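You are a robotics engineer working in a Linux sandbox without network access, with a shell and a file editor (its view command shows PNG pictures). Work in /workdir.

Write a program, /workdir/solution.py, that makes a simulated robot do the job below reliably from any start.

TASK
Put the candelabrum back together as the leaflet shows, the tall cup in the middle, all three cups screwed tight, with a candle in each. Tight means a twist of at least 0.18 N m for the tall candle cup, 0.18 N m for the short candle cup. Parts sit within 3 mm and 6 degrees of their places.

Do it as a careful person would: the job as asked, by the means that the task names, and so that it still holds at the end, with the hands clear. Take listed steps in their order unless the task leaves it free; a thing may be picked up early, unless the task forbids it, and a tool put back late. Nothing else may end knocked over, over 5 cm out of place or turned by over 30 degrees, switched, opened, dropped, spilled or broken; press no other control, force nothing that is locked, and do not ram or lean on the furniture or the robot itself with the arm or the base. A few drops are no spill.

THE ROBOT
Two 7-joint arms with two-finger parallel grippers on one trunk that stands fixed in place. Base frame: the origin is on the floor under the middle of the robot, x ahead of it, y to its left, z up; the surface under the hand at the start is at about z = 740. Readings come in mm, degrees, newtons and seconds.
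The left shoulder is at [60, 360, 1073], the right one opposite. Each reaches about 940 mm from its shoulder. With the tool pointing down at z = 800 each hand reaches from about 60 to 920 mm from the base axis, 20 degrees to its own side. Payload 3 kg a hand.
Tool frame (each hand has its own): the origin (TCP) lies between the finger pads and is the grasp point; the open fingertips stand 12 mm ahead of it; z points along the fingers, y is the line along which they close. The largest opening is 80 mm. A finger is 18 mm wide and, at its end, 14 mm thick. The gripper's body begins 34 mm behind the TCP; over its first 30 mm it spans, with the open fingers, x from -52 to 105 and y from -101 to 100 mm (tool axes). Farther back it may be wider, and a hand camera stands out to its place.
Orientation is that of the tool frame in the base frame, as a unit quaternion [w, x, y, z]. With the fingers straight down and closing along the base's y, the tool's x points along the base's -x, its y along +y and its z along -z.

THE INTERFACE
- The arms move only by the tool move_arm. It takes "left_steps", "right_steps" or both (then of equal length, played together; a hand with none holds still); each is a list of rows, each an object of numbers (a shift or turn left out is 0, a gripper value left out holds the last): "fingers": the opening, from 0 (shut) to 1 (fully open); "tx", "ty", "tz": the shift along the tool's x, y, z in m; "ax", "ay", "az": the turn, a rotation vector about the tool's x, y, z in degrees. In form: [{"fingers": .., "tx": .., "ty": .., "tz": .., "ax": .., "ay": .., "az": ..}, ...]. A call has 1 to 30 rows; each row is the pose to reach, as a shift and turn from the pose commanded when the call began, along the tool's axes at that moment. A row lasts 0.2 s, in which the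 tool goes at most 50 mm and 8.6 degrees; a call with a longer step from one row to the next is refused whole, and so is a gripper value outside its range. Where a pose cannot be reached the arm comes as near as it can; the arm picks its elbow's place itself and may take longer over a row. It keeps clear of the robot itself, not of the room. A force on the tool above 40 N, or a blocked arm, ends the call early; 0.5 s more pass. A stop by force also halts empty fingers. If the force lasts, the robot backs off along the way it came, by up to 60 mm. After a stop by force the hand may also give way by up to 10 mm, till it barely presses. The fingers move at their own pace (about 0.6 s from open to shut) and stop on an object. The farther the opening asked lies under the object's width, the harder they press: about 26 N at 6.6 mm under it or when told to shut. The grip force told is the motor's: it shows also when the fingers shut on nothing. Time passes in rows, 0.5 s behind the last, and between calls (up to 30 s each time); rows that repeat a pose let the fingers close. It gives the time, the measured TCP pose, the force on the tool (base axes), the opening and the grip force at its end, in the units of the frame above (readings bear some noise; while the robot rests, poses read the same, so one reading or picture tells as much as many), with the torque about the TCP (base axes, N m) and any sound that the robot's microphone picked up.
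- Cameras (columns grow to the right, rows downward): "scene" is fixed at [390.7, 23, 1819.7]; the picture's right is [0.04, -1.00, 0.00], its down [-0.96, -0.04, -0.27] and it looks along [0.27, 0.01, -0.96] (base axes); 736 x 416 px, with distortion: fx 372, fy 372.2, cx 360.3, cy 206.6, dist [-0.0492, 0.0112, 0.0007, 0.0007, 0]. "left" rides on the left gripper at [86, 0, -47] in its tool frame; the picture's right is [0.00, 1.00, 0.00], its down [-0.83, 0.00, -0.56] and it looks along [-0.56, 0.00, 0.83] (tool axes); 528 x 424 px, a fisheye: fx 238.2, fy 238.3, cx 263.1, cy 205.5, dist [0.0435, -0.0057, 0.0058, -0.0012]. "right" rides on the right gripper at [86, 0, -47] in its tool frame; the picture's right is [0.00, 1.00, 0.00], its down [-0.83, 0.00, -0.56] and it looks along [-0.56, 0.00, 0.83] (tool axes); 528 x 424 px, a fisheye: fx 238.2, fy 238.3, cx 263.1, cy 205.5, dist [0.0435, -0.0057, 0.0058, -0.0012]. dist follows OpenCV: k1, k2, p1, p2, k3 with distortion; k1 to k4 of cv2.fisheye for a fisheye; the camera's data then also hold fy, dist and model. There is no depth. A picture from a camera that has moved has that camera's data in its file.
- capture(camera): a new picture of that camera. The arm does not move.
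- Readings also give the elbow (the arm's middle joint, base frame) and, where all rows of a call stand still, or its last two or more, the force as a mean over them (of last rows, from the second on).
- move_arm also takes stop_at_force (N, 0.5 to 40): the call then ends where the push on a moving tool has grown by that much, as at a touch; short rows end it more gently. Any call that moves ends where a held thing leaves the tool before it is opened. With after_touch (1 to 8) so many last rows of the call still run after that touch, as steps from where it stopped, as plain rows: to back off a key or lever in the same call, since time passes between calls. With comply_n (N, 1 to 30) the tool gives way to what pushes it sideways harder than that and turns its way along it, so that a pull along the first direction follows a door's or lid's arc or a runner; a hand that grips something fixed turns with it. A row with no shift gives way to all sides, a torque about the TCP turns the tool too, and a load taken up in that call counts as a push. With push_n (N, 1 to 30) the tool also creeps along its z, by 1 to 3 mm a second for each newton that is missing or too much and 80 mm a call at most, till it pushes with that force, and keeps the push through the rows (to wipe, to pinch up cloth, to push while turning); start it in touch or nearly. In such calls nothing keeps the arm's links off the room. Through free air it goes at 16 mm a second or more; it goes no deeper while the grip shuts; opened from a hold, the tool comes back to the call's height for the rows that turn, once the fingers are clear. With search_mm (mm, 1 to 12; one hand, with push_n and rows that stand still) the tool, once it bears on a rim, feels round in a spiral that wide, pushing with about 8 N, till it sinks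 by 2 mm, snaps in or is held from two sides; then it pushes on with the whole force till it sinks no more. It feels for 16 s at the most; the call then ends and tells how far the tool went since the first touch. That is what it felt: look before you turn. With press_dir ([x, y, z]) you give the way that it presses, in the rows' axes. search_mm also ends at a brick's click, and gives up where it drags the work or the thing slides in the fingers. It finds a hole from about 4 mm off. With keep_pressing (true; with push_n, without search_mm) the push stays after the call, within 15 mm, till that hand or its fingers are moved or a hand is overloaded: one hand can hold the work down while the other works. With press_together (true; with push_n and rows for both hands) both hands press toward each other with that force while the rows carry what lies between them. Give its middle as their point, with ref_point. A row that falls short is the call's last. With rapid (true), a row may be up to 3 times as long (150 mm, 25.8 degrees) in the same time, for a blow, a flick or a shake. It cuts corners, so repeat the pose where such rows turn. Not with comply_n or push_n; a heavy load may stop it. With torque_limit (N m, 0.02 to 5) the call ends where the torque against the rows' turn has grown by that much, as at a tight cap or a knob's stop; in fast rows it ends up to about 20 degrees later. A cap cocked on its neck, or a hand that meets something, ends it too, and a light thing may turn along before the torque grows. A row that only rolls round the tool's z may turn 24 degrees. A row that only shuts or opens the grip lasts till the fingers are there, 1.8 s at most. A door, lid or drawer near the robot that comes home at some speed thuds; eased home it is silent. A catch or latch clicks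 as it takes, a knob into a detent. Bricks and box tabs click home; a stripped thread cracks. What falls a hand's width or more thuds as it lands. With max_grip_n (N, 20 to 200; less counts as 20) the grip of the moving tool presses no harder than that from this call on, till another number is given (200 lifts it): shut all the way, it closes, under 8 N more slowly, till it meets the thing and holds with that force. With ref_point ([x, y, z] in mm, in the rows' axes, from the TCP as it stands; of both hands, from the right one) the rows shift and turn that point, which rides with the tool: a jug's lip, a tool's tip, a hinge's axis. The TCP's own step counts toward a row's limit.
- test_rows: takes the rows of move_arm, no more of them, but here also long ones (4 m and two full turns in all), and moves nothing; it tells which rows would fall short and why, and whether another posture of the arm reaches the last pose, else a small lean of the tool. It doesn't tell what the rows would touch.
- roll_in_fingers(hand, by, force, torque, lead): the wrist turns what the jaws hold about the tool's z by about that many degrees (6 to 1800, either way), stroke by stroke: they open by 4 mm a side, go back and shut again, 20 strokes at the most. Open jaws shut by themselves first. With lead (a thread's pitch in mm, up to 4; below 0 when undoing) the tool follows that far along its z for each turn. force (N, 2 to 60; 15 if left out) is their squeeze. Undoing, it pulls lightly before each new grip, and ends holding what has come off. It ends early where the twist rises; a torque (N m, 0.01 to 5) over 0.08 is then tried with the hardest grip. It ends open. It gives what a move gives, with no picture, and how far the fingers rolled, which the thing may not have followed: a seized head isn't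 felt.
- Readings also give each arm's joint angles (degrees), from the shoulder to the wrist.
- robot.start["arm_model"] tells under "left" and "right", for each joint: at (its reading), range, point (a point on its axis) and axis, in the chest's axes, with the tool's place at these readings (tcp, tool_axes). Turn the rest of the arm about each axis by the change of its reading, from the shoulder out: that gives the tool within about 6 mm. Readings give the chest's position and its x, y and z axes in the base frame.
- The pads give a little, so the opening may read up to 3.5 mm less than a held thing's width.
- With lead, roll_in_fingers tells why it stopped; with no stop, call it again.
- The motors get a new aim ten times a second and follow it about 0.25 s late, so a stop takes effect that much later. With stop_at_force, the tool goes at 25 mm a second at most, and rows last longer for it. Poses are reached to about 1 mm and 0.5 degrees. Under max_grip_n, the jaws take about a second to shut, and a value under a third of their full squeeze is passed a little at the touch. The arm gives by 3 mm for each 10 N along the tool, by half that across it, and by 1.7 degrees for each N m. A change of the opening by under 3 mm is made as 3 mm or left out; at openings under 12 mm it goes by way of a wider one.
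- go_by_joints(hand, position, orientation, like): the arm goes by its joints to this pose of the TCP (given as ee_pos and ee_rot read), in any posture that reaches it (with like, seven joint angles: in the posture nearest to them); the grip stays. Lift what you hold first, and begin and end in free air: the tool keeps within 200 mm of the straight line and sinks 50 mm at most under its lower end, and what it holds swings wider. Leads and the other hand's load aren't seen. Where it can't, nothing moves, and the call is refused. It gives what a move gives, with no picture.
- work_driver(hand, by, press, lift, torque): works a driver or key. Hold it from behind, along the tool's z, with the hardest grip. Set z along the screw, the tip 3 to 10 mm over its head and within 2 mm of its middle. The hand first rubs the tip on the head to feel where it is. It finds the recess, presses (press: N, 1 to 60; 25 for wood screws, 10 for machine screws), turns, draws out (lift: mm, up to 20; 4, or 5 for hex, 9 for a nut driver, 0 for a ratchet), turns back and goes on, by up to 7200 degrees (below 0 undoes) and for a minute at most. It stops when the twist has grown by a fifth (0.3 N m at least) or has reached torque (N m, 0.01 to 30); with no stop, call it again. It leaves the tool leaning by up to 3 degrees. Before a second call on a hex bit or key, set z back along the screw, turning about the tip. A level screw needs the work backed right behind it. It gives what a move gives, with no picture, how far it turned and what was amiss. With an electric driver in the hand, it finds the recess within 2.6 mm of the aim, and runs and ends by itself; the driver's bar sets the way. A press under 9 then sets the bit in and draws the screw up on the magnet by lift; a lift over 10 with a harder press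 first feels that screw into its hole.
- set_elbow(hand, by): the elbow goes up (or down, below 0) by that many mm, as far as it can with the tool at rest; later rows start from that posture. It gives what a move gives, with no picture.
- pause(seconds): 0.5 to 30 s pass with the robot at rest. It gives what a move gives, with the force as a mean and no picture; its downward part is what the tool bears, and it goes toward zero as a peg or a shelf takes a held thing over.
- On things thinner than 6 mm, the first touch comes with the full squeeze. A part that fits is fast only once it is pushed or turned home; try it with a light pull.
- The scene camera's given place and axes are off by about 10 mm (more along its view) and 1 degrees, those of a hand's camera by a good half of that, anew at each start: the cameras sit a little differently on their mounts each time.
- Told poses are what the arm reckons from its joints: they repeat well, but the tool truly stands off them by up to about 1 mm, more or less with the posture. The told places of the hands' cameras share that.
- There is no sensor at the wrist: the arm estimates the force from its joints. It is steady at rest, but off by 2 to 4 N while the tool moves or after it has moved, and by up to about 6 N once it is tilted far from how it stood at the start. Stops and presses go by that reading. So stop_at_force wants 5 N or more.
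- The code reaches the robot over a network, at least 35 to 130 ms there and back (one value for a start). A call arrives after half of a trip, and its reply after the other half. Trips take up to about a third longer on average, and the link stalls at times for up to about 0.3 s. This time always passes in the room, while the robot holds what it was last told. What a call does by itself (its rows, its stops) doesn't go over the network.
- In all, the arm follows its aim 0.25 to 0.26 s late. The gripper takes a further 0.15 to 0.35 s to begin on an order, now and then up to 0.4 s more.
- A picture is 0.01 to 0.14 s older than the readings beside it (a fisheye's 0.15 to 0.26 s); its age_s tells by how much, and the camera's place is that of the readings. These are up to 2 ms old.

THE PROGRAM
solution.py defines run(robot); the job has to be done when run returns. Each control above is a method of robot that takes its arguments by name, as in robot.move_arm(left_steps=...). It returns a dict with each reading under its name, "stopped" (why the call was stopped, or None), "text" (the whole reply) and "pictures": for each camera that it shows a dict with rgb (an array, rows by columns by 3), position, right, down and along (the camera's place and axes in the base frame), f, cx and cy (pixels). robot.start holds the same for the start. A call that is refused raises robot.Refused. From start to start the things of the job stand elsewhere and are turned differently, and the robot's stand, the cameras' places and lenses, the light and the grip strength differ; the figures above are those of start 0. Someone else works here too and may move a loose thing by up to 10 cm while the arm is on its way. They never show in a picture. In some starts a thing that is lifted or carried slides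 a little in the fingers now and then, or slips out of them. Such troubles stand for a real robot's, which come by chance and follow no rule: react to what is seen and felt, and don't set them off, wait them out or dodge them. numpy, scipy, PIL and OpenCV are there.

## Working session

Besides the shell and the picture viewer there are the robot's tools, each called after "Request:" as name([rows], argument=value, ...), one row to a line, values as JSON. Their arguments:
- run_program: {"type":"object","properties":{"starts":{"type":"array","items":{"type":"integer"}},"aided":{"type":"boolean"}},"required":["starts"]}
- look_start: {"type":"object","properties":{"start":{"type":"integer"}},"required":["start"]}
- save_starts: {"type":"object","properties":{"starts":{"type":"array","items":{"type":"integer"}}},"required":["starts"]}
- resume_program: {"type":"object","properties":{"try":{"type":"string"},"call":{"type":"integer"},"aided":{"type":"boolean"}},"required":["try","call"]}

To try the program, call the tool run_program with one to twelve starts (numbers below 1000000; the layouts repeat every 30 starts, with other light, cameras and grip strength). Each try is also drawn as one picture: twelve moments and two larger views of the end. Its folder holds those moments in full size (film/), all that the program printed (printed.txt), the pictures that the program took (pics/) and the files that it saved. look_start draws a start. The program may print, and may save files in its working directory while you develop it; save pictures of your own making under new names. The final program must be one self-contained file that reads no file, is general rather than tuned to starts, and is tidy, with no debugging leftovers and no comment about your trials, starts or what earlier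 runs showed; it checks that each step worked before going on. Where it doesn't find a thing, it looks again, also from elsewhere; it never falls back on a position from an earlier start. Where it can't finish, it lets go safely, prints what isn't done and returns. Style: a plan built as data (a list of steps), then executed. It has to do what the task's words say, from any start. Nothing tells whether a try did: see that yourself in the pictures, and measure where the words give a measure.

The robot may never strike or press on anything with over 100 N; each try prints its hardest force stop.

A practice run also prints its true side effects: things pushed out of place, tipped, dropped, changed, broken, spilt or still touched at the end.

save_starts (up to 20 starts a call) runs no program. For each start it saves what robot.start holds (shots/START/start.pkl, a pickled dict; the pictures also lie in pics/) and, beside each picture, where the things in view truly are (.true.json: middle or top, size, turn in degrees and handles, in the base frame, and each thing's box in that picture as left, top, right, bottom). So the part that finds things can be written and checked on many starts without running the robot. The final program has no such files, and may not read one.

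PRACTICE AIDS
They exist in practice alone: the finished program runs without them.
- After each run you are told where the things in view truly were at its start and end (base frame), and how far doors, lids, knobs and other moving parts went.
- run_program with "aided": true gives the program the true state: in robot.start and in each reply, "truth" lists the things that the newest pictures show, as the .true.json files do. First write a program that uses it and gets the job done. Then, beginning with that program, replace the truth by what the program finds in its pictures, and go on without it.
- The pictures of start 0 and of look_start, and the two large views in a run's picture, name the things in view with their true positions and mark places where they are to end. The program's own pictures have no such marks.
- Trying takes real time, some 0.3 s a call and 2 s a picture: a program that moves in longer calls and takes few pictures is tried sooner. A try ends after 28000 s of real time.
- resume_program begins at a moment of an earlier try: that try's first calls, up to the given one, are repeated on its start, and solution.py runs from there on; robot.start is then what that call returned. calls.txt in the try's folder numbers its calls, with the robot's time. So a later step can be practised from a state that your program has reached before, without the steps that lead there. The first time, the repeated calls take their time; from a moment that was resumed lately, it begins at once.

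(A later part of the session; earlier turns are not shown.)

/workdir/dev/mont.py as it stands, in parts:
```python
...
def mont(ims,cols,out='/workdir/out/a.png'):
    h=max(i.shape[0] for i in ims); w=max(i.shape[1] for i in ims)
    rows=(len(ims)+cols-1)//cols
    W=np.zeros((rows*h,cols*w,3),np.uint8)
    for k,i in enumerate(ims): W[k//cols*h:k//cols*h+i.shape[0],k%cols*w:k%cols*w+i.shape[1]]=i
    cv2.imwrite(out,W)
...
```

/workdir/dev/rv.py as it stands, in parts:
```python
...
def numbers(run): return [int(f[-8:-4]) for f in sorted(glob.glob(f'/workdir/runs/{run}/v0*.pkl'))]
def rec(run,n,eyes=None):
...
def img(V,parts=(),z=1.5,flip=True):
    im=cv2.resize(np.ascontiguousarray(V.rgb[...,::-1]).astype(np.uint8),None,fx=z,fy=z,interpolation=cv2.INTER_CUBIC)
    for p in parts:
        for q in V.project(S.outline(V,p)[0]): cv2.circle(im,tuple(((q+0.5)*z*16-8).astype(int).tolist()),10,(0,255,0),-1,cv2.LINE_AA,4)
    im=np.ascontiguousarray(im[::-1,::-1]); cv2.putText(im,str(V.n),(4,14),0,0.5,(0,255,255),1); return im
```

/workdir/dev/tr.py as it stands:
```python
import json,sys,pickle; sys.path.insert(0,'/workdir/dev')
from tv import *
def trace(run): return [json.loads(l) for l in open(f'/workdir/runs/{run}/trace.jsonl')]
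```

Request:
run_program(starts=[32,33,37,54], aided=true)

```text
start 32: the program ran to its end; ended at 1072 s after 465 calls; force stops 0; side effects: none; picture: runs/021_start32/film.png
truly, at the start (base frame, mm): marble base middle [660.0, 215.0, 829.0], turned -90.0 degrees; bell foot middle [689.0, 376.0, 750.0], turned 5.0 degrees; fluted stem middle [560.0, 256.0, 760.0], turned 91.0 degrees; ruby glass ball middle [782.0, 485.0, 754.0], turned 169.0 degrees; beaded collar middle [864.0, 134.0, 745.0], turned -127.0 degrees; cross arm middle [481.0, 487.0, 753.0], turned -42.0 degrees; spool neck middle [470.0, 232.0, 749.0], turned -144.0 degrees; drip pan middle [519.0, 154.0, 745.0], turned -51.0 degrees; dinner candle middle [890.0, -199.0, 773.0], turned -164.0 degrees; drip pan middle [782.0, 119.0, 745.0], turned -170.0 degrees; dinner candle middle [757.0, 50.0, 773.0], turned -39.0 degrees; drip pan middle [673.0, -141.0, 745.0], turned -50.0 degrees; dinner candle middle [669.0, -12.0, 773.0], turned 100.0 degrees; tall candle cup middle [783.0, 269.0, 755.0], turned -113.0 degrees; short candle cup middle [590.0, 104.0, 758.0], turned 57.0 degrees; short candle cup middle [513.0, 60.0, 758.0], turned -20.0 degrees
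truly, at the end (base frame, mm): marble base middle [655.0, 213.0, 829.0], turned -92.0 degrees; bell foot middle [655.0, 213.0, 785.0], turned 4.0 degrees; fluted stem middle [655.0, 213.0, 815.0], turned 90.0 degrees; ruby glass ball middle [654.0, 213.0, 849.0], turned 168.0 degrees; beaded collar middle [654.0, 213.0, 868.0], turned -128.0 degrees; cross arm middle [654.0, 213.0, 886.0], turned -31.0 degrees; spool neck middle [654.0, 213.0, 894.0], turned -146.0 degrees; drip pan middle [654.0, 213.0, 908.0], turned -52.0 degrees; dinner candle middle [581.0, 257.0, 939.0], turned -147.0 degrees; drip pan middle [582.0, 257.0, 890.0], turned -141.0 degrees; dinner candle middle [784.0, 77.0, 750.0], turned -52.0 degrees; drip pan middle [727.0, 169.0, 890.0], turned -96.0 degrees; dinner candle middle [727.0, 169.0, 939.0], turned 99.0 degrees; tall candle cup middle [655.0, 213.0, 929.0], turned 15.0 degrees; short candle cup middle [581.0, 256.0, 907.0], turned 37.0 degrees; short candle cup middle [727.0, 169.0, 907.0], turned -38.0 degrees
Trying again: the fluted stem slipped out of the fingers.
Trying again: the ruby glass ball slipped out of the fingers.
Trying again: the cross arm slipped out of the fingers.
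Trying again: the spool neck slipped out of the fingers.
Trying again: the tall candle cup slipped out of the fingers.
Trying again: the candle slipped out of the fingers.
Trying again: the short candle cup slipped out of the fingers.
Trying again: the short candle cup slipped out of the fingers.
Trying again: the candle slipped out of the fingers.
Trying again: the candle slipped out of the fingers.
Trying again: no hand can get at the candle.
Gave up: no hand can get at the candle. Not done: put the candle (middle).
calls 465 t 1071.8 real 2880

start 33: the program ran to its end; ended at 266 s after 125 calls; force stops 0; side effects: none; picture: runs/021_start33/film.png
truly, at the start (base frame, mm): marble base middle [702.0, 250.0, 829.0], turned -72.0 degrees; bell foot middle [522.0, 131.0, 750.0], turned 75.0 degrees; fluted stem middle [685.0, 563.0, 760.0], turned 86.0 degrees; ruby glass ball middle [635.0, 376.0, 754.0], turned -172.0 degrees; beaded collar middle [862.0, 202.0, 745.0], turned 50.0 degrees; cross arm middle [829.0, 485.0, 753.0], turned 112.0 degrees; spool neck middle [631.0, 481.0, 749.0], turned 49.0 degrees; drip pan middle [719.0, 388.0, 745.0], turned -143.0 degrees; dinner candle middle [833.0, 304.0, 773.0], turned 73.0 degrees; drip pan middle [611.0, 0.0, 745.0], turned -170.0 degrees; dinner candle middle [598.0, -240.0, 773.0], turned -20.0 degrees; drip pan middle [440.0, 111.0, 745.0], turned 164.0 degrees; dinner candle middle [879.0, -74.0, 773.0], turned -169.0 degrees; tall candle cup middle [798.0, 116.0, 755.0], turned 52.0 degrees; short candle cup middle [637.0, 65.0, 758.0], turned 127.0 degrees; short candle cup middle [711.0, -135.0, 758.0], turned 79.0 degrees
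truly, at the end (base frame, mm): marble base middle [694.0, 249.0, 829.0], turned -77.0 degrees; bell foot middle [595.0, 264.0, 750.0], turned 135.0 degrees; fluted stem middle [685.0, 563.0, 760.0], turned 86.0 degrees; ruby glass ball middle [635.0, 376.0, 754.0], turned -172.0 degrees; beaded collar middle [862.0, 202.0, 745.0], turned 50.0 degrees; cross arm middle [829.0, 485.0, 753.0], turned 112.0 degrees; spool neck middle [631.0, 481.0, 749.0], turned 49.0 degrees; drip pan middle [719.0, 388.0, 745.0], turned -143.0 degrees; dinner candle middle [833.0, 304.0, 773.0], turned 73.0 degrees; drip pan middle [611.0, 0.0, 745.0], turned -170.0 degrees; dinner candle middle [598.0, -240.0, 773.0], turned -20.0 degrees; drip pan middle [440.0, 111.0, 745.0], turned 164.0 degrees; dinner candle middle [879.0, -74.0, 773.0], turned -169.0 degrees; tall candle cup middle [798.0, 116.0, 755.0], turned 52.0 degrees; short candle cup middle [637.0, 65.0, 758.0], turned 127.0 degrees; short candle cup middle [711.0, -135.0, 758.0], turned 79.0 degrees
Trying again: the bell foot isn't at its place.
Gave up: can't find the bell foot. Not done: put the bell foot (middle); put the fluted stem (middle); put the ruby glass ball (middle); put the beaded collar (middle); put the cross arm (middle); put the spool neck (middle); put the drip pan (middle); put the tall candle cup (middle); tighten the tall candle cup (middle); put the drip pan (side); put the drip pan (side); put the short candle cup (side); tighten the short candle cup (side); put the short candle cup (side); tighten the short candle cup (side); put the candle (side); put the candle (side); put the candle (middle).
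calls 125 t 266.2 real 539

start 37: the program ran to its end; ended at 1209 s after 557 calls; force stops 0; side effects: none; picture: runs/021_start37/film.png
truly, at the start (base frame, mm): marble base middle [738.0, 256.0, 829.0], turned -88.0 degrees; bell foot middle [752.0, 398.0, 750.0], turned 13.0 degrees; fluted stem middle [760.0, 612.0, 760.0], turned 46.0 degrees; ruby glass ball middle [757.0, 547.0, 754.0], turned 82.0 degrees; beaded collar middle [909.0, 260.0, 745.0], turned 155.0 degrees; cross arm middle [842.0, 487.0, 753.0], turned -176.0 degrees; spool neck middle [662.0, 433.0, 749.0], turned -94.0 degrees; drip pan middle [602.0, 249.0, 745.0], turned 27.0 degrees; dinner candle middle [772.0, 15.0, 773.0], turned 92.0 degrees; drip pan middle [504.0, 81.0, 745.0], turned -25.0 degrees; dinner candle middle [521.0, 144.0, 773.0], turned 72.0 degrees; drip pan middle [700.0, -3.0, 745.0], turned -147.0 degrees; dinner candle middle [548.0, -1.0, 773.0], turned 135.0 degrees; tall candle cup middle [851.0, 152.0, 755.0], turned -70.0 degrees; short candle cup middle [691.0, 125.0, 758.0], turned 61.0 degrees; short candle cup middle [747.0, 64.0, 758.0], turned -83.0 degrees
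truly, at the end (base frame, mm): marble base middle [709.0, 329.0, 829.0], turned -94.0 degrees; bell foot middle [709.0, 329.0, 785.0], turned -8.0 degrees; fluted stem middle [709.0, 329.0, 815.0], turned 37.0 degrees; ruby glass ball middle [709.0, 330.0, 849.0], turned 76.0 degrees; beaded collar middle [709.0, 330.0, 868.0], turned 179.0 degrees; cross arm middle [709.0, 330.0, 886.0], turned -111.0 degrees; spool neck middle [709.0, 330.0, 894.0], turned -115.0 degrees; drip pan middle [709.0, 329.0, 908.0], turned 66.0 degrees; dinner candle middle [739.0, 409.0, 939.0], turned -4.0 degrees; drip pan middle [678.0, 251.0, 890.0], turned 91.0 degrees; dinner candle middle [679.0, 251.0, 939.0], turned 81.0 degrees; drip pan middle [740.0, 409.0, 890.0], turned 88.0 degrees; dinner candle middle [709.0, 329.0, 966.0], turned 69.0 degrees; tall candle cup middle [709.0, 329.0, 929.0], turned -157.0 degrees; short candle cup middle [740.0, 409.0, 907.0], turned 23.0 degrees; short candle cup middle [678.0, 251.0, 907.0], turned -138.0 degrees
Trying again: the fluted stem slipped out of the fingers.
Trying again: the ruby glass ball slipped out of the fingers.
Trying again: the cross arm slipped out of the fingers.
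Trying again: the spool neck slipped out of the fingers.
Trying again: the tall candle cup slipped out of the fingers.
Trying again: the short candle cup slipped out of the fingers.
Trying again: the short candle cup slipped out of the fingers.
Trying again: the candle slipped out of the fingers.
Trying again: the candle slipped out of the fingers.
Trying again: the candle slipped out of the fingers.
The candelabrum is put together.
calls 557 t 1209.1 real 3126

start 54: the program ran to its end; ended at 1180 s after 554 calls; force stops 0; side effects: none; picture: runs/021_start54/film.png
truly, at the start (base frame, mm): marble base middle [721.0, 166.0, 829.0], turned -102.0 degrees; bell foot middle [570.0, 273.0, 750.0], turned -38.0 degrees; fluted stem middle [513.0, 513.0, 760.0], turned 21.0 degrees; ruby glass ball middle [571.0, 417.0, 754.0], turned -39.0 degrees; beaded collar middle [608.0, 498.0, 745.0], turned 44.0 degrees; cross arm middle [777.0, 435.0, 753.0], turned -88.0 degrees; spool neck middle [394.0, 236.0, 749.0], turned -47.0 degrees; drip pan middle [594.0, 37.0, 745.0], turned 96.0 degrees; dinner candle middle [593.0, 117.0, 773.0], turned 176.0 degrees; drip pan middle [423.0, -58.0, 745.0], turned -126.0 degrees; dinner candle middle [603.0, -21.0, 773.0], turned 14.0 degrees; drip pan middle [487.0, -159.0, 745.0], turned 10.0 degrees; dinner candle middle [655.0, 48.0, 773.0], turned 173.0 degrees; tall candle cup middle [456.0, 148.0, 755.0], turned 177.0 degrees; short candle cup middle [453.0, 224.0, 758.0], turned -173.0 degrees; short candle cup middle [562.0, -99.0, 758.0], turned -9.0 degrees
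truly, at the end (base frame, mm): marble base middle [720.0, 166.0, 829.0], turned -103.0 degrees; bell foot middle [719.0, 166.0, 785.0], turned -35.0 degrees; fluted stem middle [720.0, 166.0, 815.0], turned -66.0 degrees; ruby glass ball middle [720.0, 166.0, 849.0], turned -42.0 degrees; beaded collar middle [719.0, 166.0, 868.0], turned 42.0 degrees; cross arm middle [720.0, 166.0, 886.0], turned -93.0 degrees; spool neck middle [720.0, 167.0, 894.0], turned -79.0 degrees; drip pan middle [720.0, 167.0, 908.0], turned 79.0 degrees; dinner candle middle [714.0, 80.0, 939.0], turned 173.0 degrees; drip pan middle [715.0, 82.0, 890.0], turned -113.0 degrees; dinner candle middle [720.0, 165.0, 966.0], turned 23.0 degrees; drip pan middle [725.0, 250.0, 890.0], turned -66.0 degrees; dinner candle middle [725.0, 251.0, 939.0], turned 170.0 degrees; tall candle cup middle [720.0, 166.0, 929.0], turned 22.0 degrees; short candle cup middle [725.0, 251.0, 907.0], turned 139.0 degrees; short candle cup middle [715.0, 81.0, 907.0], turned -28.0 degrees
Trying again: the fluted stem slipped out of the fingers.
Trying again: the ruby glass ball slipped out of the fingers.
Trying again: the cross arm slipped out of the fingers.
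Trying again: the cross arm doesn't go onto its post.
Trying again: the cross arm doesn't go onto its post.
Trying again: the spool neck slipped out of the fingers.
Trying again: the tall candle cup slipped out of the fingers.
Trying again: the drip pan isn't where it was.
Trying again: the drip pan isn't where it was.
Trying again: the short candle cup slipped out of the fingers.
Trying again: the short candle cup slipped out of the fingers.
Trying again: the candle slipped out of the fingers.
Trying again: the candle slipped out of the fingers.
Trying again: the candle slipped out of the fingers.
The candelabrum is put together.
calls 554 t 1180.1 real 3182
```

```bash
cd /workdir; sed -n '17,60p' runs/021_start33/log.txt | cut -c1-200; cat > /tmp/t1.py <<'E'
from rv import *
run='021_start33'
for r in trace(run):
    if 30<=r['n']<60 and 't' in r:
        print(r['n'],r['t'],r['call'],r['left_ee_pos'],r['left_gripper_width'],r['left_ft_force'],(r['stopped'] or '')[:90],[(t['name'][:4],t['centre'],t['tilt']) for t in r.get('truth') or [] if t['name'] in('bell foot','marble base')])
print(numbers(run))
E
/tmp/py /tmp/t1.py; cat out/dry_b.txt
```

```text
[28 t=50]    put loose marble base@[702.3, 248.3, 740.0] -> marble base@[702.4, 250.1, 740.0] [0. 0. 1.]
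[28 t=50]    put loose fluted stem@[684.7, 557.4, 740.0] -> fluted stem@[685.0, 563.4, 740.0] [0. 0. 1.]
[28 t=50]    put loose beaded collar@[859.2, 204.1, 740.0] -> beaded collar@[861.9, 202.7, 740.0] [0. 0. 1.]
[28 t=50]    put loose cross arm@[825.4, 480.7, 740.0] -> cross arm@[828.6, 485.7, 740.0] [0. 0. 1.]
[28 t=50]    put loose spool neck@[631.9, 478.0, 740.0] -> spool neck@[630.8, 481.2, 740.0] [0. 0. 1.]
[28 t=50]    put loose drip pan@[441.4, 114.4, 740.0] -> drip pan@[439.9, 112.9, 740.0] [0. 0. 1.]
[28 t=50]    put loose drip pan@[717.2, 386.6, 740.0] -> drip pan@[718.3, 388.6, 740.0] [0. 0. 1.]
[28 t=50]    put loose tall candle cup@[810.8, 136.2, 751.9] -> tall candle cup@[811.4, 134.3, 751.9] [-0.61 -0.79  0.1 ]
[28 t=50] surveyed [-2.23  7.12  7.35 -0.62 -0.54 -0.41] [-0.15 -0.66 -3.68  0.1  -0.53 -0.02]
[28 t=50] move_base
[28 t=50] pick left marble base@[702.4, 250.1, 740.0] [702.4, 250.1, 905.0, 0.0, 0.0]
[32 t=77]    aim view 0 -> [701.4, 250.5, 919.0]
[34 t=80]    lower [701.4, 250.5, 905.0, 0.0, 0.0] 10 -> 0.30
[35 t=81] carry_base left [672.4, 250.1, 740.0]
[39 t=89] pick left bell foot@[521.9, 131.3, 740.0] [521.9, 131.3, 753.5, 0.0, 0.0]
[45 t=99]    lower [521.7, 131.7, 753.5, 0.0, 0.0] 10 -> -0.60
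[46 t=101] mount left put the bell foot (middle) [680.2, 248.9, 931.9, -10.2, -0.0]
[48 t=105]    hold changed bell foot@[-0.2, 0.0, 12.9] bell foot@[-0.2, 0.5, 12.9] [ 0. -0. -0.]
[48 t=105]    put loose marble base@[680.4, 248.9, 740.0] -> marble base@[677.1, 252.2, 740.0] [0. 0. 1.]
[48 t=105]    aim view 0 -> [677.1, 252.2, 919.0]
[50 t=109]    lower [676.8, 251.7, 889.9, -10.2, -0.0] 6 -> 35.70
[54 t=123]    is_seated bell foot@[677.1, 252.2, 775.0] view -> False
[56 t=126]    is_seated bell foot@[677.1, 252.2, 775.0] view -> False
31 77.1 move_arm [703.0, 250.3, 945.4] 23.9 [1.3, 0.6, 1.3]  [('marb', [702.0, 250.0, 829.0], 0), ('bell', [522.0, 131.0, 750.0], 0)]
33 78.5 move_arm [701.5, 250.1, 929.2] 23.9 [0.9, 0.9, 0.6]  [('marb', [702.0, 250.0, 829.0], 0), ('bell', [522.0, 131.0, 750.0], 0)]
34 80.2 move_arm [700.9, 250.4, 905.3] 23.9 [1.7, 0.3, -1.3]  [('marb', [702.0, 250.0, 829.0], 0), ('bell', [522.0, 131.0, 750.0], 0)]
35 81.3 move_arm [701.1, 249.4, 905.1] 7.8 [1.3, -1.9, -1.4]  [('marb', [702.0, 249.0, 829.0], 0), ('bell', [522.0, 131.0, 750.0], 0)]
36 83.7 move_arm [674.2, 249.9, 918.1] 7.8 [6.6, -1.0, -3.5]  [('marb', [684.0, 250.0, 836.0], 6), ('bell', [522.0, 131.0, 750.0], 0)]
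37 85.6 move_arm [676.6, 249.2, 915.5] 7.8 [10.0, 1.1, 12.6]  [('marb', [686.0, 250.0, 835.0], 5), ('bell', [522.0, 131.0, 750.0], 0)]
38 87.6 move_arm [678.1, 249.6, 915.8] 23.7 [1.0, -0.2, 1.7]  [('marb', [694.0, 249.0, 829.0], 0), ('bell', [522.0, 131.0, 750.0], 0)]
39 88.8 move_arm [670.9, 249.2, 943.3] 23.7 [1.8, 0.4, 0.0]  [('marb', [694.0, 249.0, 829.0], 0), ('bell', [522.0, 131.0, 750.0], 0)]
40 94.1 move_arm [522.1, 131.3, 954.2] 70.3 [1.0, 0.1, 0.9]  [('marb', [694.0, 249.0, 829.0], 0), ('bell', [522.0, 131.0, 750.0], 0)]
42 95.9 move_arm [522.0, 130.9, 794.0] 70.3 [2.5, 0.0, -1.1]  [('marb', [694.0, 249.0, 829.0], 0), ('bell', [522.0, 131.0, 750.0], 0)]
44 97.3 move_arm [521.6, 131.6, 778.5] 70.3 [0.4, 0.6, 0.1]  [('marb', [694.0, 249.0, 829.0], 0), ('bell', [522.0, 131.0, 750.0], 0)]
45 99.1 move_arm [521.5, 132.0, 752.9] 70.3 [1.0, -0.6, 1.8]  [('marb', [694.0, 249.0, 829.0], 0), ('bell', [522.0, 131.0, 750.0], 0)]
46 100.7 move_arm [521.4, 132.0, 752.8] 54.8 [1.1, -0.9, 1.9]  [('marb', [694.0, 249.0, 829.0], 0), ('bell', [522.0, 132.0, 750.0], 0)]
47 105.1 move_arm [694.1, 247.2, 972.2] 54.8 [-1.0, 0.2, -0.9]  [('marb', [694.0, 249.0, 829.0], 0), ('bell', [694.0, 247.0, 969.0], 0)]
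49 107.1 move_arm [676.3, 251.2, 938.5] 54.8 [0.5, 1.2, -0.8]  [('marb', [694.0, 249.0, 829.0], 0), ('bell', [677.0, 251.0, 936.0], 0)]
50 108.7 move_arm [676.6, 251.1, 925.6] 54.6 [0.2, -0.6, -2.2] stopped in row 6 (left hand): the force on the tool changed by as much as was asked; the c [('marb', [694.0, 249.0, 829.0], 0), ('bell', [674.0, 252.0, 922.0], 36)]
51 119.9 move_arm [671.7, 251.4, 846.1] 54.6 [0.2, 0.3, 0.1]  [('marb', [694.0, 249.0, 829.0], 0), ('bell', [667.0, 252.0, 841.0], 59)]
52 121.0 move_arm [671.7, 251.4, 846.2] 70.6 [0.4, 0.2, -0.7]  [('marb', [694.0, 249.0, 829.0], 0), ('bell', [632.0, 256.0, 788.0], 173)]
53 123.0 move_arm [677.6, 250.8, 972.4] 70.6 [0.8, 0.7, 0.3]  [('marb', [694.0, 249.0, 829.0], 0), ('bell', [595.0, 264.0, 750.0], 180)]
55 125.5 move_arm [676.6, 252.8, 998.1] 70.6 [0.9, -0.5, 0.3]  [('marb', [694.0, 249.0, 829.0], 0), ('bell', [595.0, 264.0, 750.0], 180)]
57 127.1 move_arm [676.9, 252.4, 1052.8] 70.6 [-0.6, 0.5, 0.1]  [('marb', [694.0, 249.0, 829.0], 0), ('bell', [595.0, 264.0, 750.0], 180)]
58 130.3 move_arm [648.1, 257.9, 990.2] 70.6 [0.6, 0.0, 0.1]  [('marb', [694.0, 249.0, 829.0], 0), ('bell', [595.0, 264.0, 750.0], 180)]
[3, 5, 7, 9, 11, 16, 18, 20, 22, 24, 26, 28, 30, 32, 41, 43, 48, 54, 56, 59, 61, 64, 67, 69, 71, 73, 76, 78, 83, 85, 87, 89, 91, 96, 99, 101, 103, 105, 108, 110, 115, 117, 119, 121, 123]
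1 ok t=889 calls=334 pics=81 resets=19 cpu=85 worst=(42, 8, [390.0, 441.0, 976.0, 15.0, -0.0]) swing=-26
     L:bell L:flut L:ruby L:bead L:cros L:spoo _ R:spoo/24 v L:spoo L:drip L:tall _ R:tall/24 v L:tall L:drip L:drip L:shor L:shor L:cand L:cand R:cand v L:cand
3 ok t=799 calls=282 pics=75 resets=4 cpu=67 worst=(7, 2, [787.0, 233.0, 755.0, -165.0, 12.0]) swing=-150
     L:bell L:flutE _ L:flut/24 v L:flut L:ruby L:bead/12 L:cros L:spoo L:drip L:tall/24 v L:tall L:drip L:drip L:shor R:shor L:cand/12 L:cand/12 R:cand/24
5 ok t=880 calls=331 pics=81 resets=17 cpu=63 worst=(1, 2, [561.0, 415.0, 757.0, 60.0, 0.0]) swing=-104
     L:bell L:flut L:ruby L:bead L:cros L:spoo L:drip L:tall _ L:tall/24 v L:tall L:drip R:drip/-30 v L:drip L:shor/-48 v L:shor L:shor/-48 v L:shor L:cand/12 L:cand R:cand/12
7 ok t=740 calls=258 pics=68 resets=5 cpu=50 worst=(14, 1, [751.0, 398.0, 754.0, -0.0, 0.0]) swing=-15
     L:marb ->[-150.  105.] L:bell L:flut L:ruby L:bead/24 L:cros/12 L:spoo/24 L:drip L:tall L:drip L:drip L:shor L:shor L:cand L:cand L:cand/24
9 ok t=797 calls=296 pics=75 resets=13 cpu=45 worst=(0, 2, [580.0, 340.0, 758.0, -30.0, -0.0]) swing=-104
     L:bell L:flut L:ruby/12 L:bead L:cros L:spoo/-12 L:drip L:tallE _ L:tall/24 v L:tall L:drip L:drip L:shor L:shor L:cand L:cand R:cand v L:cand
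11 ok t=894 calls=343 pics=85 resets=15 cpu=159 worst=(14, 1, [917.0, 131.0, 792.0, -180.0, -47.0]) swing=-97
     L:marb ->[-15.   0.] L:bell L:flut R:ruby/24 v L:ruby L:marb ->[ 0. 30.] L:bead L:spoo v L:cand v L:cand/-47 v L:cros L:spoo L:drip R:tall/24 v L:tall L:drip L:drip L:shor/12 L:shor L:cand L:cand L:cand/12
13 ok t=835 calls=307 pics=75 resets=15 cpu=48 worst=(15, 1, [746.0, 77.0, 777.0, -75.0, 0.0]) swing=-104
     L:bell L:flut L:ruby L:bead L:cros/24 L:spoo L:drip L:tall/24 _ R:tall/24 v L:tall L:drip L:drip L:shor R:shor R:cand R:cand/-47 v L:cand R:cand/12
15 ok t=782 calls=280 pics=72 resets=10 cpu=103 worst=(33, 0, [689.0, 487.0, 995.0, 75.0, -0.0]) swing=-132
     L:bell L:flut L:ruby L:bead L:cros L:spoo L:drip L:tall/24 _ L:tall/24 v L:tall L:drip L:drip L:shor L:shor L:cand/-30 L:cand L:cand/24
17 ok t=878 calls=327 pics=81 resets=14 cpu=76 worst=(33, 0, [460.0, 486.0, 995.0, 75.0, -0.0]) swing=-111
     L:bell L:flut L:rubyE _ L:ruby/24 v L:ruby L:bead L:cros L:spoo/12 L:drip L:tall _ L:tall/24 v L:tall R:drip L:drip L:shor R:shor/12 L:cand L:cand R:cand/24 v L:cand
19 ok t=852 calls=311 pics=78 resets=12 cpu=90 worst=(10, 2, [721.0, 344.0, 757.0, 30.0, -0.0]) swing=-103
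     L:bell L:flut L:ruby L:bead/-47 v L:bead L:tallE _ L:cros/12 L:spoo/12 L:drip R:tall/24 v L:tall L:drip L:drip/24 L:shor R:shor/-35 v L:shor L:cand/24 L:cand R:cand/24
21 ok t=831 calls=306 pics=75 resets=15 cpu=67 worst=(3, 3, [878.0, 60.0, 793.0, -180.0, -30.0]) swing=-100
     L:bell L:flut L:ruby/12 L:bead/12 L:cros L:spoo L:drip L:tall _ L:tall/24 v L:tall L:drip L:drip L:shor L:shor L:cand L:cand/-30 R:cand/-47 v L:cand
23 ok t=759 calls=262 pics=68 resets=5 cpu=51 worst=(20, 2, [542.0, 374.0, 776.0, -45.0, 0.0]) swing=-77
     L:bell L:flut L:ruby L:bead L:cros L:spoo R:drip L:tall/24 v L:tall L:drip L:drip L:shor R:shor/12 R:cand/24 L:cand L:cand
25 ok t=761 calls=269 pics=71 resets=4 cpu=48 worst=(45, 8, [405.0, 384.0, 1100.0, -8.0, 0.0]) swing=-108
     L:marb ->[-15.   0.] L:bell L:flut/24 L:ruby L:bead L:cros L:spoo L:drip L:tall/24 v L:tall L:drip L:drip L:shor R:shor/12 L:cand L:cand R:cand/24
27 ok t=801 calls=281 pics=69 resets=12 cpu=52 worst=(9, 1, [459.0, 111.0, 755.0, 135.0, 12.0]) swing=-125
     L:bell L:flut L:ruby L:bead L:cros L:spoo/12 L:drip/12 R:tall/24 v L:tall L:drip L:drip L:shor L:shor L:cand/12 L:cand R:cand/-30
29 ok t=820 calls=296 pics=75 resets=10 cpu=49 worst=(37, 0, [531.0, 443.0, 762.0, -110.0, -48.0]) swing=-101
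     L:bell L:flut L:ruby/-48 v L:ruby L:bead L:cros L:spoo/12 L:drip R:tall/20 v L:tall L:drip/12 L:drip L:shor R:shor/-35 v L:shor L:cand L:cand/24 L:cand
2 ok t=796 calls=293 pics=78 resets=6 cpu=155 worst=(8, 2, [689.0, 377.0, 755.0, -90.0, 12.0]) swing=-99
     L:bell/12 L:flut L:ruby/24 v L:ruby L:bead/24 L:tall/24 v L:cros L:spoo _ L:spoo/24 v L:spoo L:drip L:tall L:drip L:drip L:shor L:shor L:cand L:cand R:cand/24
4 ok t=766 calls=270 pics=69 resets=9 cpu=49 worst=(9, 2, [779.0, 405.0, 754.0, -49.0, 0.0]) swing=-145
     L:bell L:flut L:ruby L:bead L:cros L:spoo/12 L:drip R:tall/24 v L:tall L:drip L:drip L:shor L:shor L:cand L:cand/24 R:cand/24
6 ok t=799 calls=280 pics=72 resets=7 cpu=75 worst=(7, 2, [692.0, 327.0, 757.0, -120.0, -0.0]) swing=-149
     L:bell L:flut/12 L:ruby L:bead/12 L:cros L:spoo L:drip/12 L:tall _ R:tall/24 v L:tall L:drip L:drip L:shor/-24 R:shor L:cand L:cand L:cand
8 ok t=818 calls=298 pics=77 resets=8 cpu=103 worst=(5, 1, [857.0, 117.0, 756.0, 30.0, 24.0]) swing=-179
     L:marb ->[-15.  30.] L:bell L:flut L:ruby L:bead L:cros/24 L:spoo/12 L:drip L:tall/24 v L:tall L:drip L:cand v L:shor/12 v L:drip/24 L:shor L:shor L:cand L:cand R:cand/24
10 ok t=758 calls=269 pics=69 resets=9 cpu=58 worst=(6, 3, [750.0, 77.0, 755.0, -15.0, -12.0]) swing=-105
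     L:bell L:flut L:ruby L:bead L:cros L:spoo L:drip L:tall/-48 v L:tall L:drip/-12 L:drip L:shor L:shor/12 L:cand L:cand/12 R:cand/24
12 ok t=790 calls=280 pics=69 resets=13 cpu=70 worst=(22, 2, [718.0, 235.0, 754.0, -75.0, -0.0]) swing=-81
     L:bell L:flut L:ruby L:bead L:cros L:spoo L:drip R:tall/-48 v L:tall L:drip L:drip R:shor/24 L:shor L:cand L:cand L:cand
14 ok t=808 calls=288 pics=72 resets=11 cpu=110 worst=(13, 1, [798.0, 78.0, 777.0, 45.0, -0.0]) swing=-82
     L:bell L:flut L:ruby L:bead L:shor v L:cros L:spoo/24 L:drip R:tall/-48 v L:tall L:drip L:drip L:shor L:shor L:cand/12 R:cand/24 L:cand
16 ok t=789 calls=279 pics=72 resets=8 cpu=54 worst=(24, 1, [739.0, 59.0, 755.0, 150.0, 12.0]) swing=-127
     L:bell L:flut L:ruby L:bead L:cros L:spoo L:drip/12 R:tallE _ R:tall/24 v L:tall L:drip L:drip L:shor L:shor L:cand L:cand L:cand
18 ok t=843 calls=308 pics=78 resets=12 cpu=60 worst=(24, 1, [724.0, 58.0, 754.0, 75.0, -0.0]) swing=-102
     L:bell L:flut L:ruby L:bead L:cros L:spoo L:drip L:tall/24 v L:tall L:drip L:drip R:shor/-35 v L:shor L:shor/24 v L:shor L:cand L:cand/-30 L:cand/24 v L:cand
20 ok t=838 calls=312 pics=78 resets=13 cpu=60 worst=(43, 1, [765.0, 167.0, 754.0, -45.0, -0.0]) swing=-97
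     L:bell L:flut L:ruby L:bead L:cros L:spoo L:drip L:tall/-35 _ L:tall/24 v L:tall L:drip L:drip L:shor L:shor L:cand R:cand/12 v L:cand R:cand/24 v L:cand
22 ok t=804 calls=291 pics=75 resets=8 cpu=76 worst=(16, 0, [663.0, 558.0, 1030.0, 75.0, -0.0]) swing=-97
     L:bell L:flut L:ruby L:bead/24 L:drip v L:cros L:spoo L:drip L:tall _ R:tall/24 v L:tall L:drip L:drip L:shor L:shor L:cand L:cand L:cand
24 ok t=775 calls=277 pics=75 resets=3 cpu=63 worst=(20, 0, [655.0, 48.0, 794.0, 30.0, -0.0]) swing=-103
     L:bell L:flut L:ruby L:bead L:cros L:spoo L:drip L:tall/24 v L:tall L:drip L:drip L:shor L:shor _ L:shor/24 v L:shor L:cand L:cand L:cand
26 ok t=855 calls=313 pics=78 resets=13 cpu=78 worst=(21, 1, [879.0, 382.0, 755.0, -15.0, 12.0]) swing=-146
     L:bell/12 L:flut L:ruby L:bead L:cros L:spoo L:drip L:tall/-24 _ L:tall/24 v L:tall L:drip L:drip L:shor R:shor v L:shor L:cand L:cand R:cand v L:cand
28 ok t=751 calls=264 pics=69 resets=6 cpu=43 worst=(15, 1, [735.0, 156.0, 777.0, 150.0, 12.0]) swing=-87
     L:bell L:flut/12 L:ruby L:bead L:cros L:spoo L:drip L:tall/24 v L:tall L:drip L:drip L:shor/12 L:shor L:cand/12 L:cand/24 L:cand
```

```bash
cd /workdir; grep -n -E "cross arm|drip pan|!!|aim" runs/021_start54/log.txt | sed -n '1,75p' | cut -c1-200
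```

```text
1:[28 t=50]    put lost cross arm@[-500.0, 0.0, 740.0] -> cross arm@[776.0, 435.3, 740.0] [0. 0. 1.]
11:[28 t=50]    put lost drip pan@[-500.0, 0.0, 740.0] -> drip pan@[486.5, -159.3, 740.0] [0. 0. 1.]
12:[28 t=50]    put lost drip pan@[-500.0, 0.0, 740.0] -> drip pan@[423.0, -58.5, 740.0] [0. 0. 1.]
15:[28 t=50]    put lost drip pan@[-500.0, 0.0, 740.0] -> drip pan@[593.5, 36.2, 740.0] [0. 0. 1.]
22:[37 t=84]    aim view 0 -> [719.2, 166.6, 919.0]
29:[52 t=114]   !! mount Dropped the fluted stem slipped out of the fingers
47:[100 t=203]    aim view 0 -> [719.4, 165.6, 919.0]
54:[114 t=227]   !! mount Dropped the ruby glass ball slipped out of the fingers
59:[126 t=248]    aim view 0 -> [719.6, 166.4, 919.0]
66:[140 t=274]    aim view 0 -> [719.7, 166.8, 919.0]
69:[145 t=282] pick left cross arm@[775.9, 435.1, 740.0] [775.9, 435.1, 753.5, 56.3, 0.0]
71:[152 t=298] mount left put the cross arm (middle) [719.8, 167.0, 932.7, 52.7, -0.0]
72:[154 t=301]    PRACTICE DROP cross arm@[775.7, 435.2, 740.0]
73:[154 t=301]   !! mount Dropped the cross arm slipped out of the fingers
74:[157 t=305]    put lost cross arm@[756.8, 444.1, 740.0] -> cross arm@[770.6, 438.0, 740.0] [0. 0. 1.]
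75:[157 t=305] pick left cross arm@[770.6, 438.0, 740.0] [770.6, 438.0, 753.5, 56.3, 0.0]
77:[164 t=322] mount left put the cross arm (middle) [719.3, 166.3, 932.4, 52.7, 0.1]
78:[166 t=326]    hold changed cross arm@[-0.6, 0.0, 13.4] cross arm@[-0.6, 0.5, 13.4] [-0.  0. -0.]
79:[166 t=326]    aim view 0 -> [719.6, 165.6, 919.0]
81:[169 t=334]   !! mount Upset the cross arm doesn't go onto its post
82:[170 t=336] mount left put the cross arm (middle) [719.6, 164.8, 932.4, 52.7, 0.1]
83:[172 t=338]    hold changed cross arm@[-0.6, 0.5, 13.4] cross arm@[-0.6, 0.8, 13.4] [0. 0. 0.]
84:[172 t=338]    aim view 0 -> [719.6, 165.5, 919.0]
87:[177 t=352]   !! mount Upset the cross arm doesn't go onto its post
88:[178 t=354] mount left put the cross arm (middle) [719.9, 164.5, 932.4, 52.7, 0.1]
89:[180 t=356]    hold changed cross arm@[-0.6, 0.8, 13.4] cross arm@[-0.6, 1.3, 13.4] [ 0. -0.  0.]
90:[180 t=356]    aim view 0 -> [719.8, 165.6, 919.0]
94:[188 t=372]    is_seated cross arm@[719.8, 165.6, 873.0] view -> True
99:[199 t=388]   !! mount Dropped the spool neck slipped out of the fingers
106:[213 t=409]    aim view 0 -> [719.7, 166.6, 919.0]
110:[218 t=416] pick left drip pan@[593.5, 37.2, 740.0] [592.7, 37.9, 755.1, -45.0, 12.0]
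114:[225 t=428] mount left put the drip pan (middle) [719.4, 167.1, 933.9, -61.3, 11.8]
116:[227 t=432]    aim view 0 -> [719.8, 166.4, 919.0]
119:[232 t=439]    is_seated drip pan@[719.8, 166.4, 903.0] view -> True
124:[241 t=457]   !! put_down Dropped the tall candle cup slipped out of the fingers
149:[292 t=545]    aim view 0 -> [719.8, 166.2, 919.0]
155:[300 t=557]    aim view 0 -> [719.6, 165.4, 956.0]
163:[328 t=666] pick left drip pan@[423.3, -57.7, 740.0] [423.3, -57.7, 753.5, 45.0, 0.0]
164:[332 t=672]    put loose drip pan@[423.3, -57.7, 740.0] -> drip pan@[422.8, -56.1, 740.0] [0. 0. 1.]
166:[335 t=678] mount left put the drip pan (side) [717.8, 80.7, 913.8, 58.7, 0.3]
168:[337 t=683]    hold changed drip pan@[0.4, 0.0, 13.8] drip pan@[0.4, 0.4, 13.8] [0. 0. 0.]
169:[337 t=683]    aim view 1 -> [715.5, 80.5, 900.0]
172:[343 t=694]    is_seated drip pan@[715.5, 80.5, 885.0] view -> True
173:[343 t=694] pick left drip pan@[486.7, -159.1, 740.0] [486.7, -159.1, 753.5, 45.0, 0.0]
174:[347 t=699]    put lost drip pan@[486.7, -159.1, 740.0] -> drip pan@[483.1, -111.5, 740.0] [0. 0. 1.]
175:[347 t=699]   !! pick Upset the drip pan isn't where it was
176:[348 t=701] pick left drip pan@[483.1, -111.5, 740.0] [483.1, -111.5, 753.5, 45.0, 0.0]
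177:[350 t=703]    put lost drip pan@[483.1, -111.5, 740.0] -> drip pan@[478.9, -57.7, 740.0] [0. 0. 1.]
178:[350 t=703]   !! pick Upset the drip pan isn't where it was
179:[351 t=705] pick left drip pan@[478.9, -57.7, 740.0] [478.9, -57.7, 753.5, 15.0, 0.0]
181:[358 t=716] mount left put the drip pan (side) [723.9, 249.9, 913.8, -62.8, 0.0]
183:[360 t=722]    hold changed drip pan@[0.4, 0.0, 13.8] drip pan@[0.4, 0.5, 13.8] [-0.  0. -0.]
184:[360 t=722]    aim view -1 -> [722.9, 251.4, 900.0]
187:[366 t=732]    is_seated drip pan@[722.8, 250.3, 885.0] view -> True
192:[375 t=748]   !! mount Dropped the short candle cup slipped out of the fingers
199:[387 t=768]    aim view -1 -> [723.3, 250.6, 900.0]
205:[394 t=776]    aim view -1 -> [723.3, 251.2, 928.5]
218:[429 t=911]   !! mount Dropped the short candle cup slipped out of the fingers
225:[441 t=932]    aim view 1 -> [714.8, 82.3, 900.0]
231:[450 t=945]    aim view 1 -> [714.7, 81.8, 928.5]
246:[483 t=1069]   !! mount Dropped the candle slipped out of the fingers
254:[495 t=1086]   !! mount Dropped the candle slipped out of the fingers
262:[507 t=1104]    aim view 1 -> [714.2, 81.6, 924.7]
272:[521 t=1126]    aim view -1 -> [723.7, 251.2, 924.7]
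283:[535 t=1148]   !! mount Dropped the candle slipped out of the fingers
291:[547 t=1168]    aim view 0 -> [719.0, 166.6, 951.8]
```

```bash
cd /workdir; cat > /tmp/t1.py <<'E'
from rv import *
run='021_start54'
for r in trace(run):
    if (164<=r['n']<187 or 343<r['n']<353) and 't' in r:
        print(r['n'],r['t'],r['left_ee_pos'],r['left_gripper_width'],r['left_ft_force'],(r['stopped'] or '')[29:70],r['text'][0][-20:] if r['text'] and 'since' in r['text'][0] else '',[(t['name'][:4],t['centre'],t['tilt'],t['yaw']) for t in r.get('truth') or [] if t['name'] in('cross arm','marble base') and r['n']<200 or r['n']>200 and t['name']=='drip pan' and t['centre'][2]<800])
ims=[]
for n in (166,172,180):
    V=rec(run,n); im=img(V,[V.load],z=2); ims.append(im[100:600,150:900])
mont(ims,2)
E
/tmp/py /tmp/t1.py
```

```text
164 321.5 [769.4, 437.9, 753.5] 29.3 [-1.0, -1.2, 1.4]   [('marb', [721.0, 166.0, 829.0], 0, -102.0), ('cros', [771.0, 438.0, 754.0], 0, -88.0)]
165 326.3 [737.7, 152.8, 973.0] 29.3 [-0.4, -0.9, -0.8]   [('marb', [721.0, 166.0, 829.0], 0, -102.0), ('cros', [739.0, 153.0, 973.0], 0, -91.0)]
167 328.1 [720.0, 165.1, 938.6] 29.3 [-0.1, -0.2, -0.8]   [('marb', [721.0, 166.0, 829.0], 0, -102.0), ('cros', [721.0, 165.0, 939.0], 0, -91.0)]
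168 330.3 [719.9, 165.0, 917.0] 29.3 [-0.7, -0.9, 0.4]  the force on the tool changed by as much  [('marb', [721.0, 166.0, 829.0], 0, -102.0), ('cros', [721.0, 165.0, 917.0], 0, -92.0)]
169 334.3 [718.5, 165.1, 917.2] 29.3 [1.9, -0.6, -1.3]  it sank and bears again, or is held from ch: [-1.3, 0.4, 0.0] [('marb', [721.0, 166.0, 829.0], 0, -102.0), ('cros', [720.0, 166.0, 917.0], 0, -92.0)]
170 335.6 [718.2, 165.4, 972.3] 29.3 [-0.6, -1.2, -2.1]   [('marb', [721.0, 166.0, 829.0], 0, -102.0), ('cros', [719.0, 165.0, 972.0], 0, -92.0)]
171 337.5 [738.5, 150.0, 971.8] 29.3 [-1.0, -0.6, -1.0]   [('marb', [721.0, 166.0, 829.0], 0, -102.0), ('cros', [740.0, 150.0, 972.0], 0, -92.0)]
173 339.4 [720.1, 164.2, 938.9] 29.3 [-0.3, 0.0, -1.7]   [('marb', [721.0, 166.0, 829.0], 0, -102.0), ('cros', [721.0, 164.0, 939.0], 0, -92.0)]
174 340.8 [720.5, 163.9, 932.1] 29.3 [0.5, -0.1, 0.1]  the force on the tool changed by as much  [('marb', [721.0, 166.0, 829.0], 0, -102.0), ('cros', [722.0, 164.0, 932.0], 0, -92.0)]
175 346.8 [719.3, 166.4, 917.1] 29.3 [-0.2, -0.5, -1.3]  it sank and bears again, or is held from : [-1.1, 2.4, -15.0] [('marb', [721.0, 166.0, 829.0], 0, -102.0), ('cros', [721.0, 166.0, 917.0], 0, -92.0)]
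176 347.9 [719.3, 166.3, 917.1] 29.3 [0.2, -0.4, -1.9]  the force on the tool changed by as much  [('marb', [721.0, 166.0, 829.0], 0, -102.0), ('cros', [721.0, 166.0, 917.0], 0, -92.0)]
177 352.4 [718.7, 165.9, 916.8] 29.3 [2.2, -1.2, -2.3]  it sank and bears again, or is held from : [-0.7, -0.4, -0.1] [('marb', [721.0, 166.0, 829.0], 0, -102.0), ('cros', [720.0, 166.0, 917.0], 1, -92.0)]
178 353.7 [717.8, 166.2, 972.1] 29.3 [0.1, -0.4, -1.9]   [('marb', [721.0, 166.0, 829.0], 0, -102.0), ('cros', [719.0, 166.0, 972.0], 0, -92.0)]
179 355.6 [739.4, 149.6, 972.5] 29.3 [0.3, -0.7, -2.8]   [('marb', [721.0, 166.0, 829.0], 0, -102.0), ('cros', [740.0, 150.0, 973.0], 0, -92.0)]
181 357.5 [720.1, 164.7, 938.3] 29.3 [0.0, -0.5, -3.2]   [('marb', [721.0, 166.0, 829.0], 0, -102.0), ('cros', [721.0, 165.0, 938.0], 0, -92.0)]
182 358.9 [719.8, 165.1, 931.4] 29.3 [0.1, -0.2, -1.6]  the force on the tool changed by as much  [('marb', [721.0, 166.0, 829.0], 0, -102.0), ('cros', [721.0, 165.0, 932.0], 0, -92.0)]
183 362.6 [719.8, 165.0, 917.1] 29.3 [-1.3, 0.6, -1.3]  it sank and bears again, or is held from : [-0.5, 0.2, -14.5] [('marb', [721.0, 166.0, 829.0], 0, -102.0), ('cros', [721.0, 165.0, 917.0], 1, -92.0)]
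184 363.6 [719.9, 165.1, 917.1] 29.3 [-1.3, 0.4, 0.3]  the force on the tool changed by as much  [('marb', [721.0, 166.0, 829.0], 0, -102.0), ('cros', [721.0, 165.0, 917.0], 1, -92.0)]
185 369.1 [719.4, 165.1, 886.3] 29.3 [-0.1, 0.1, -0.9]  it sank and bears again, or is held from : [-0.6, 0.0, -30.6] [('marb', [721.0, 166.0, 829.0], 0, -102.0), ('cros', [721.0, 165.0, 887.0], 0, -92.0)]
186 370.2 [719.4, 165.1, 886.5] 46.3 [-0.1, 0.0, 1.1]   [('marb', [721.0, 166.0, 829.0], 0, -102.0), ('cros', [721.0, 165.0, 886.0], 0, -92.0)]
344 697.3 [487.0, -159.3, 954.4] 63.6 [-1.1, -0.6, 0.8]   [('drip', [487.0, -159.0, 745.0], 0, 10.0)]
346 699.1 [486.6, -158.7, 793.2] 63.6 [-0.4, -0.4, 0.8]   [('drip', [483.0, -107.0, 745.0], 0, 7.0)]
348 700.7 [486.8, -159.2, 849.2] 63.6 [-0.8, -0.2, -0.4]   [('drip', [479.0, -59.0, 745.0], 0, 12.0)]
349 703.3 [483.3, -111.0, 955.1] 63.6 [-0.6, -0.3, 0.2]   [('drip', [479.0, -59.0, 745.0], 0, 12.0)]
351 704.9 [483.1, -111.2, 1009.2] 63.6 [-0.5, 0.5, -0.2]   [('drip', [479.0, -59.0, 745.0], 0, 12.0)]
352 707.9 [478.7, -57.5, 955.6] 63.6 [-1.9, -0.1, 0.8]   [('drip', [479.0, -59.0, 745.0], 0, 12.0)]
```

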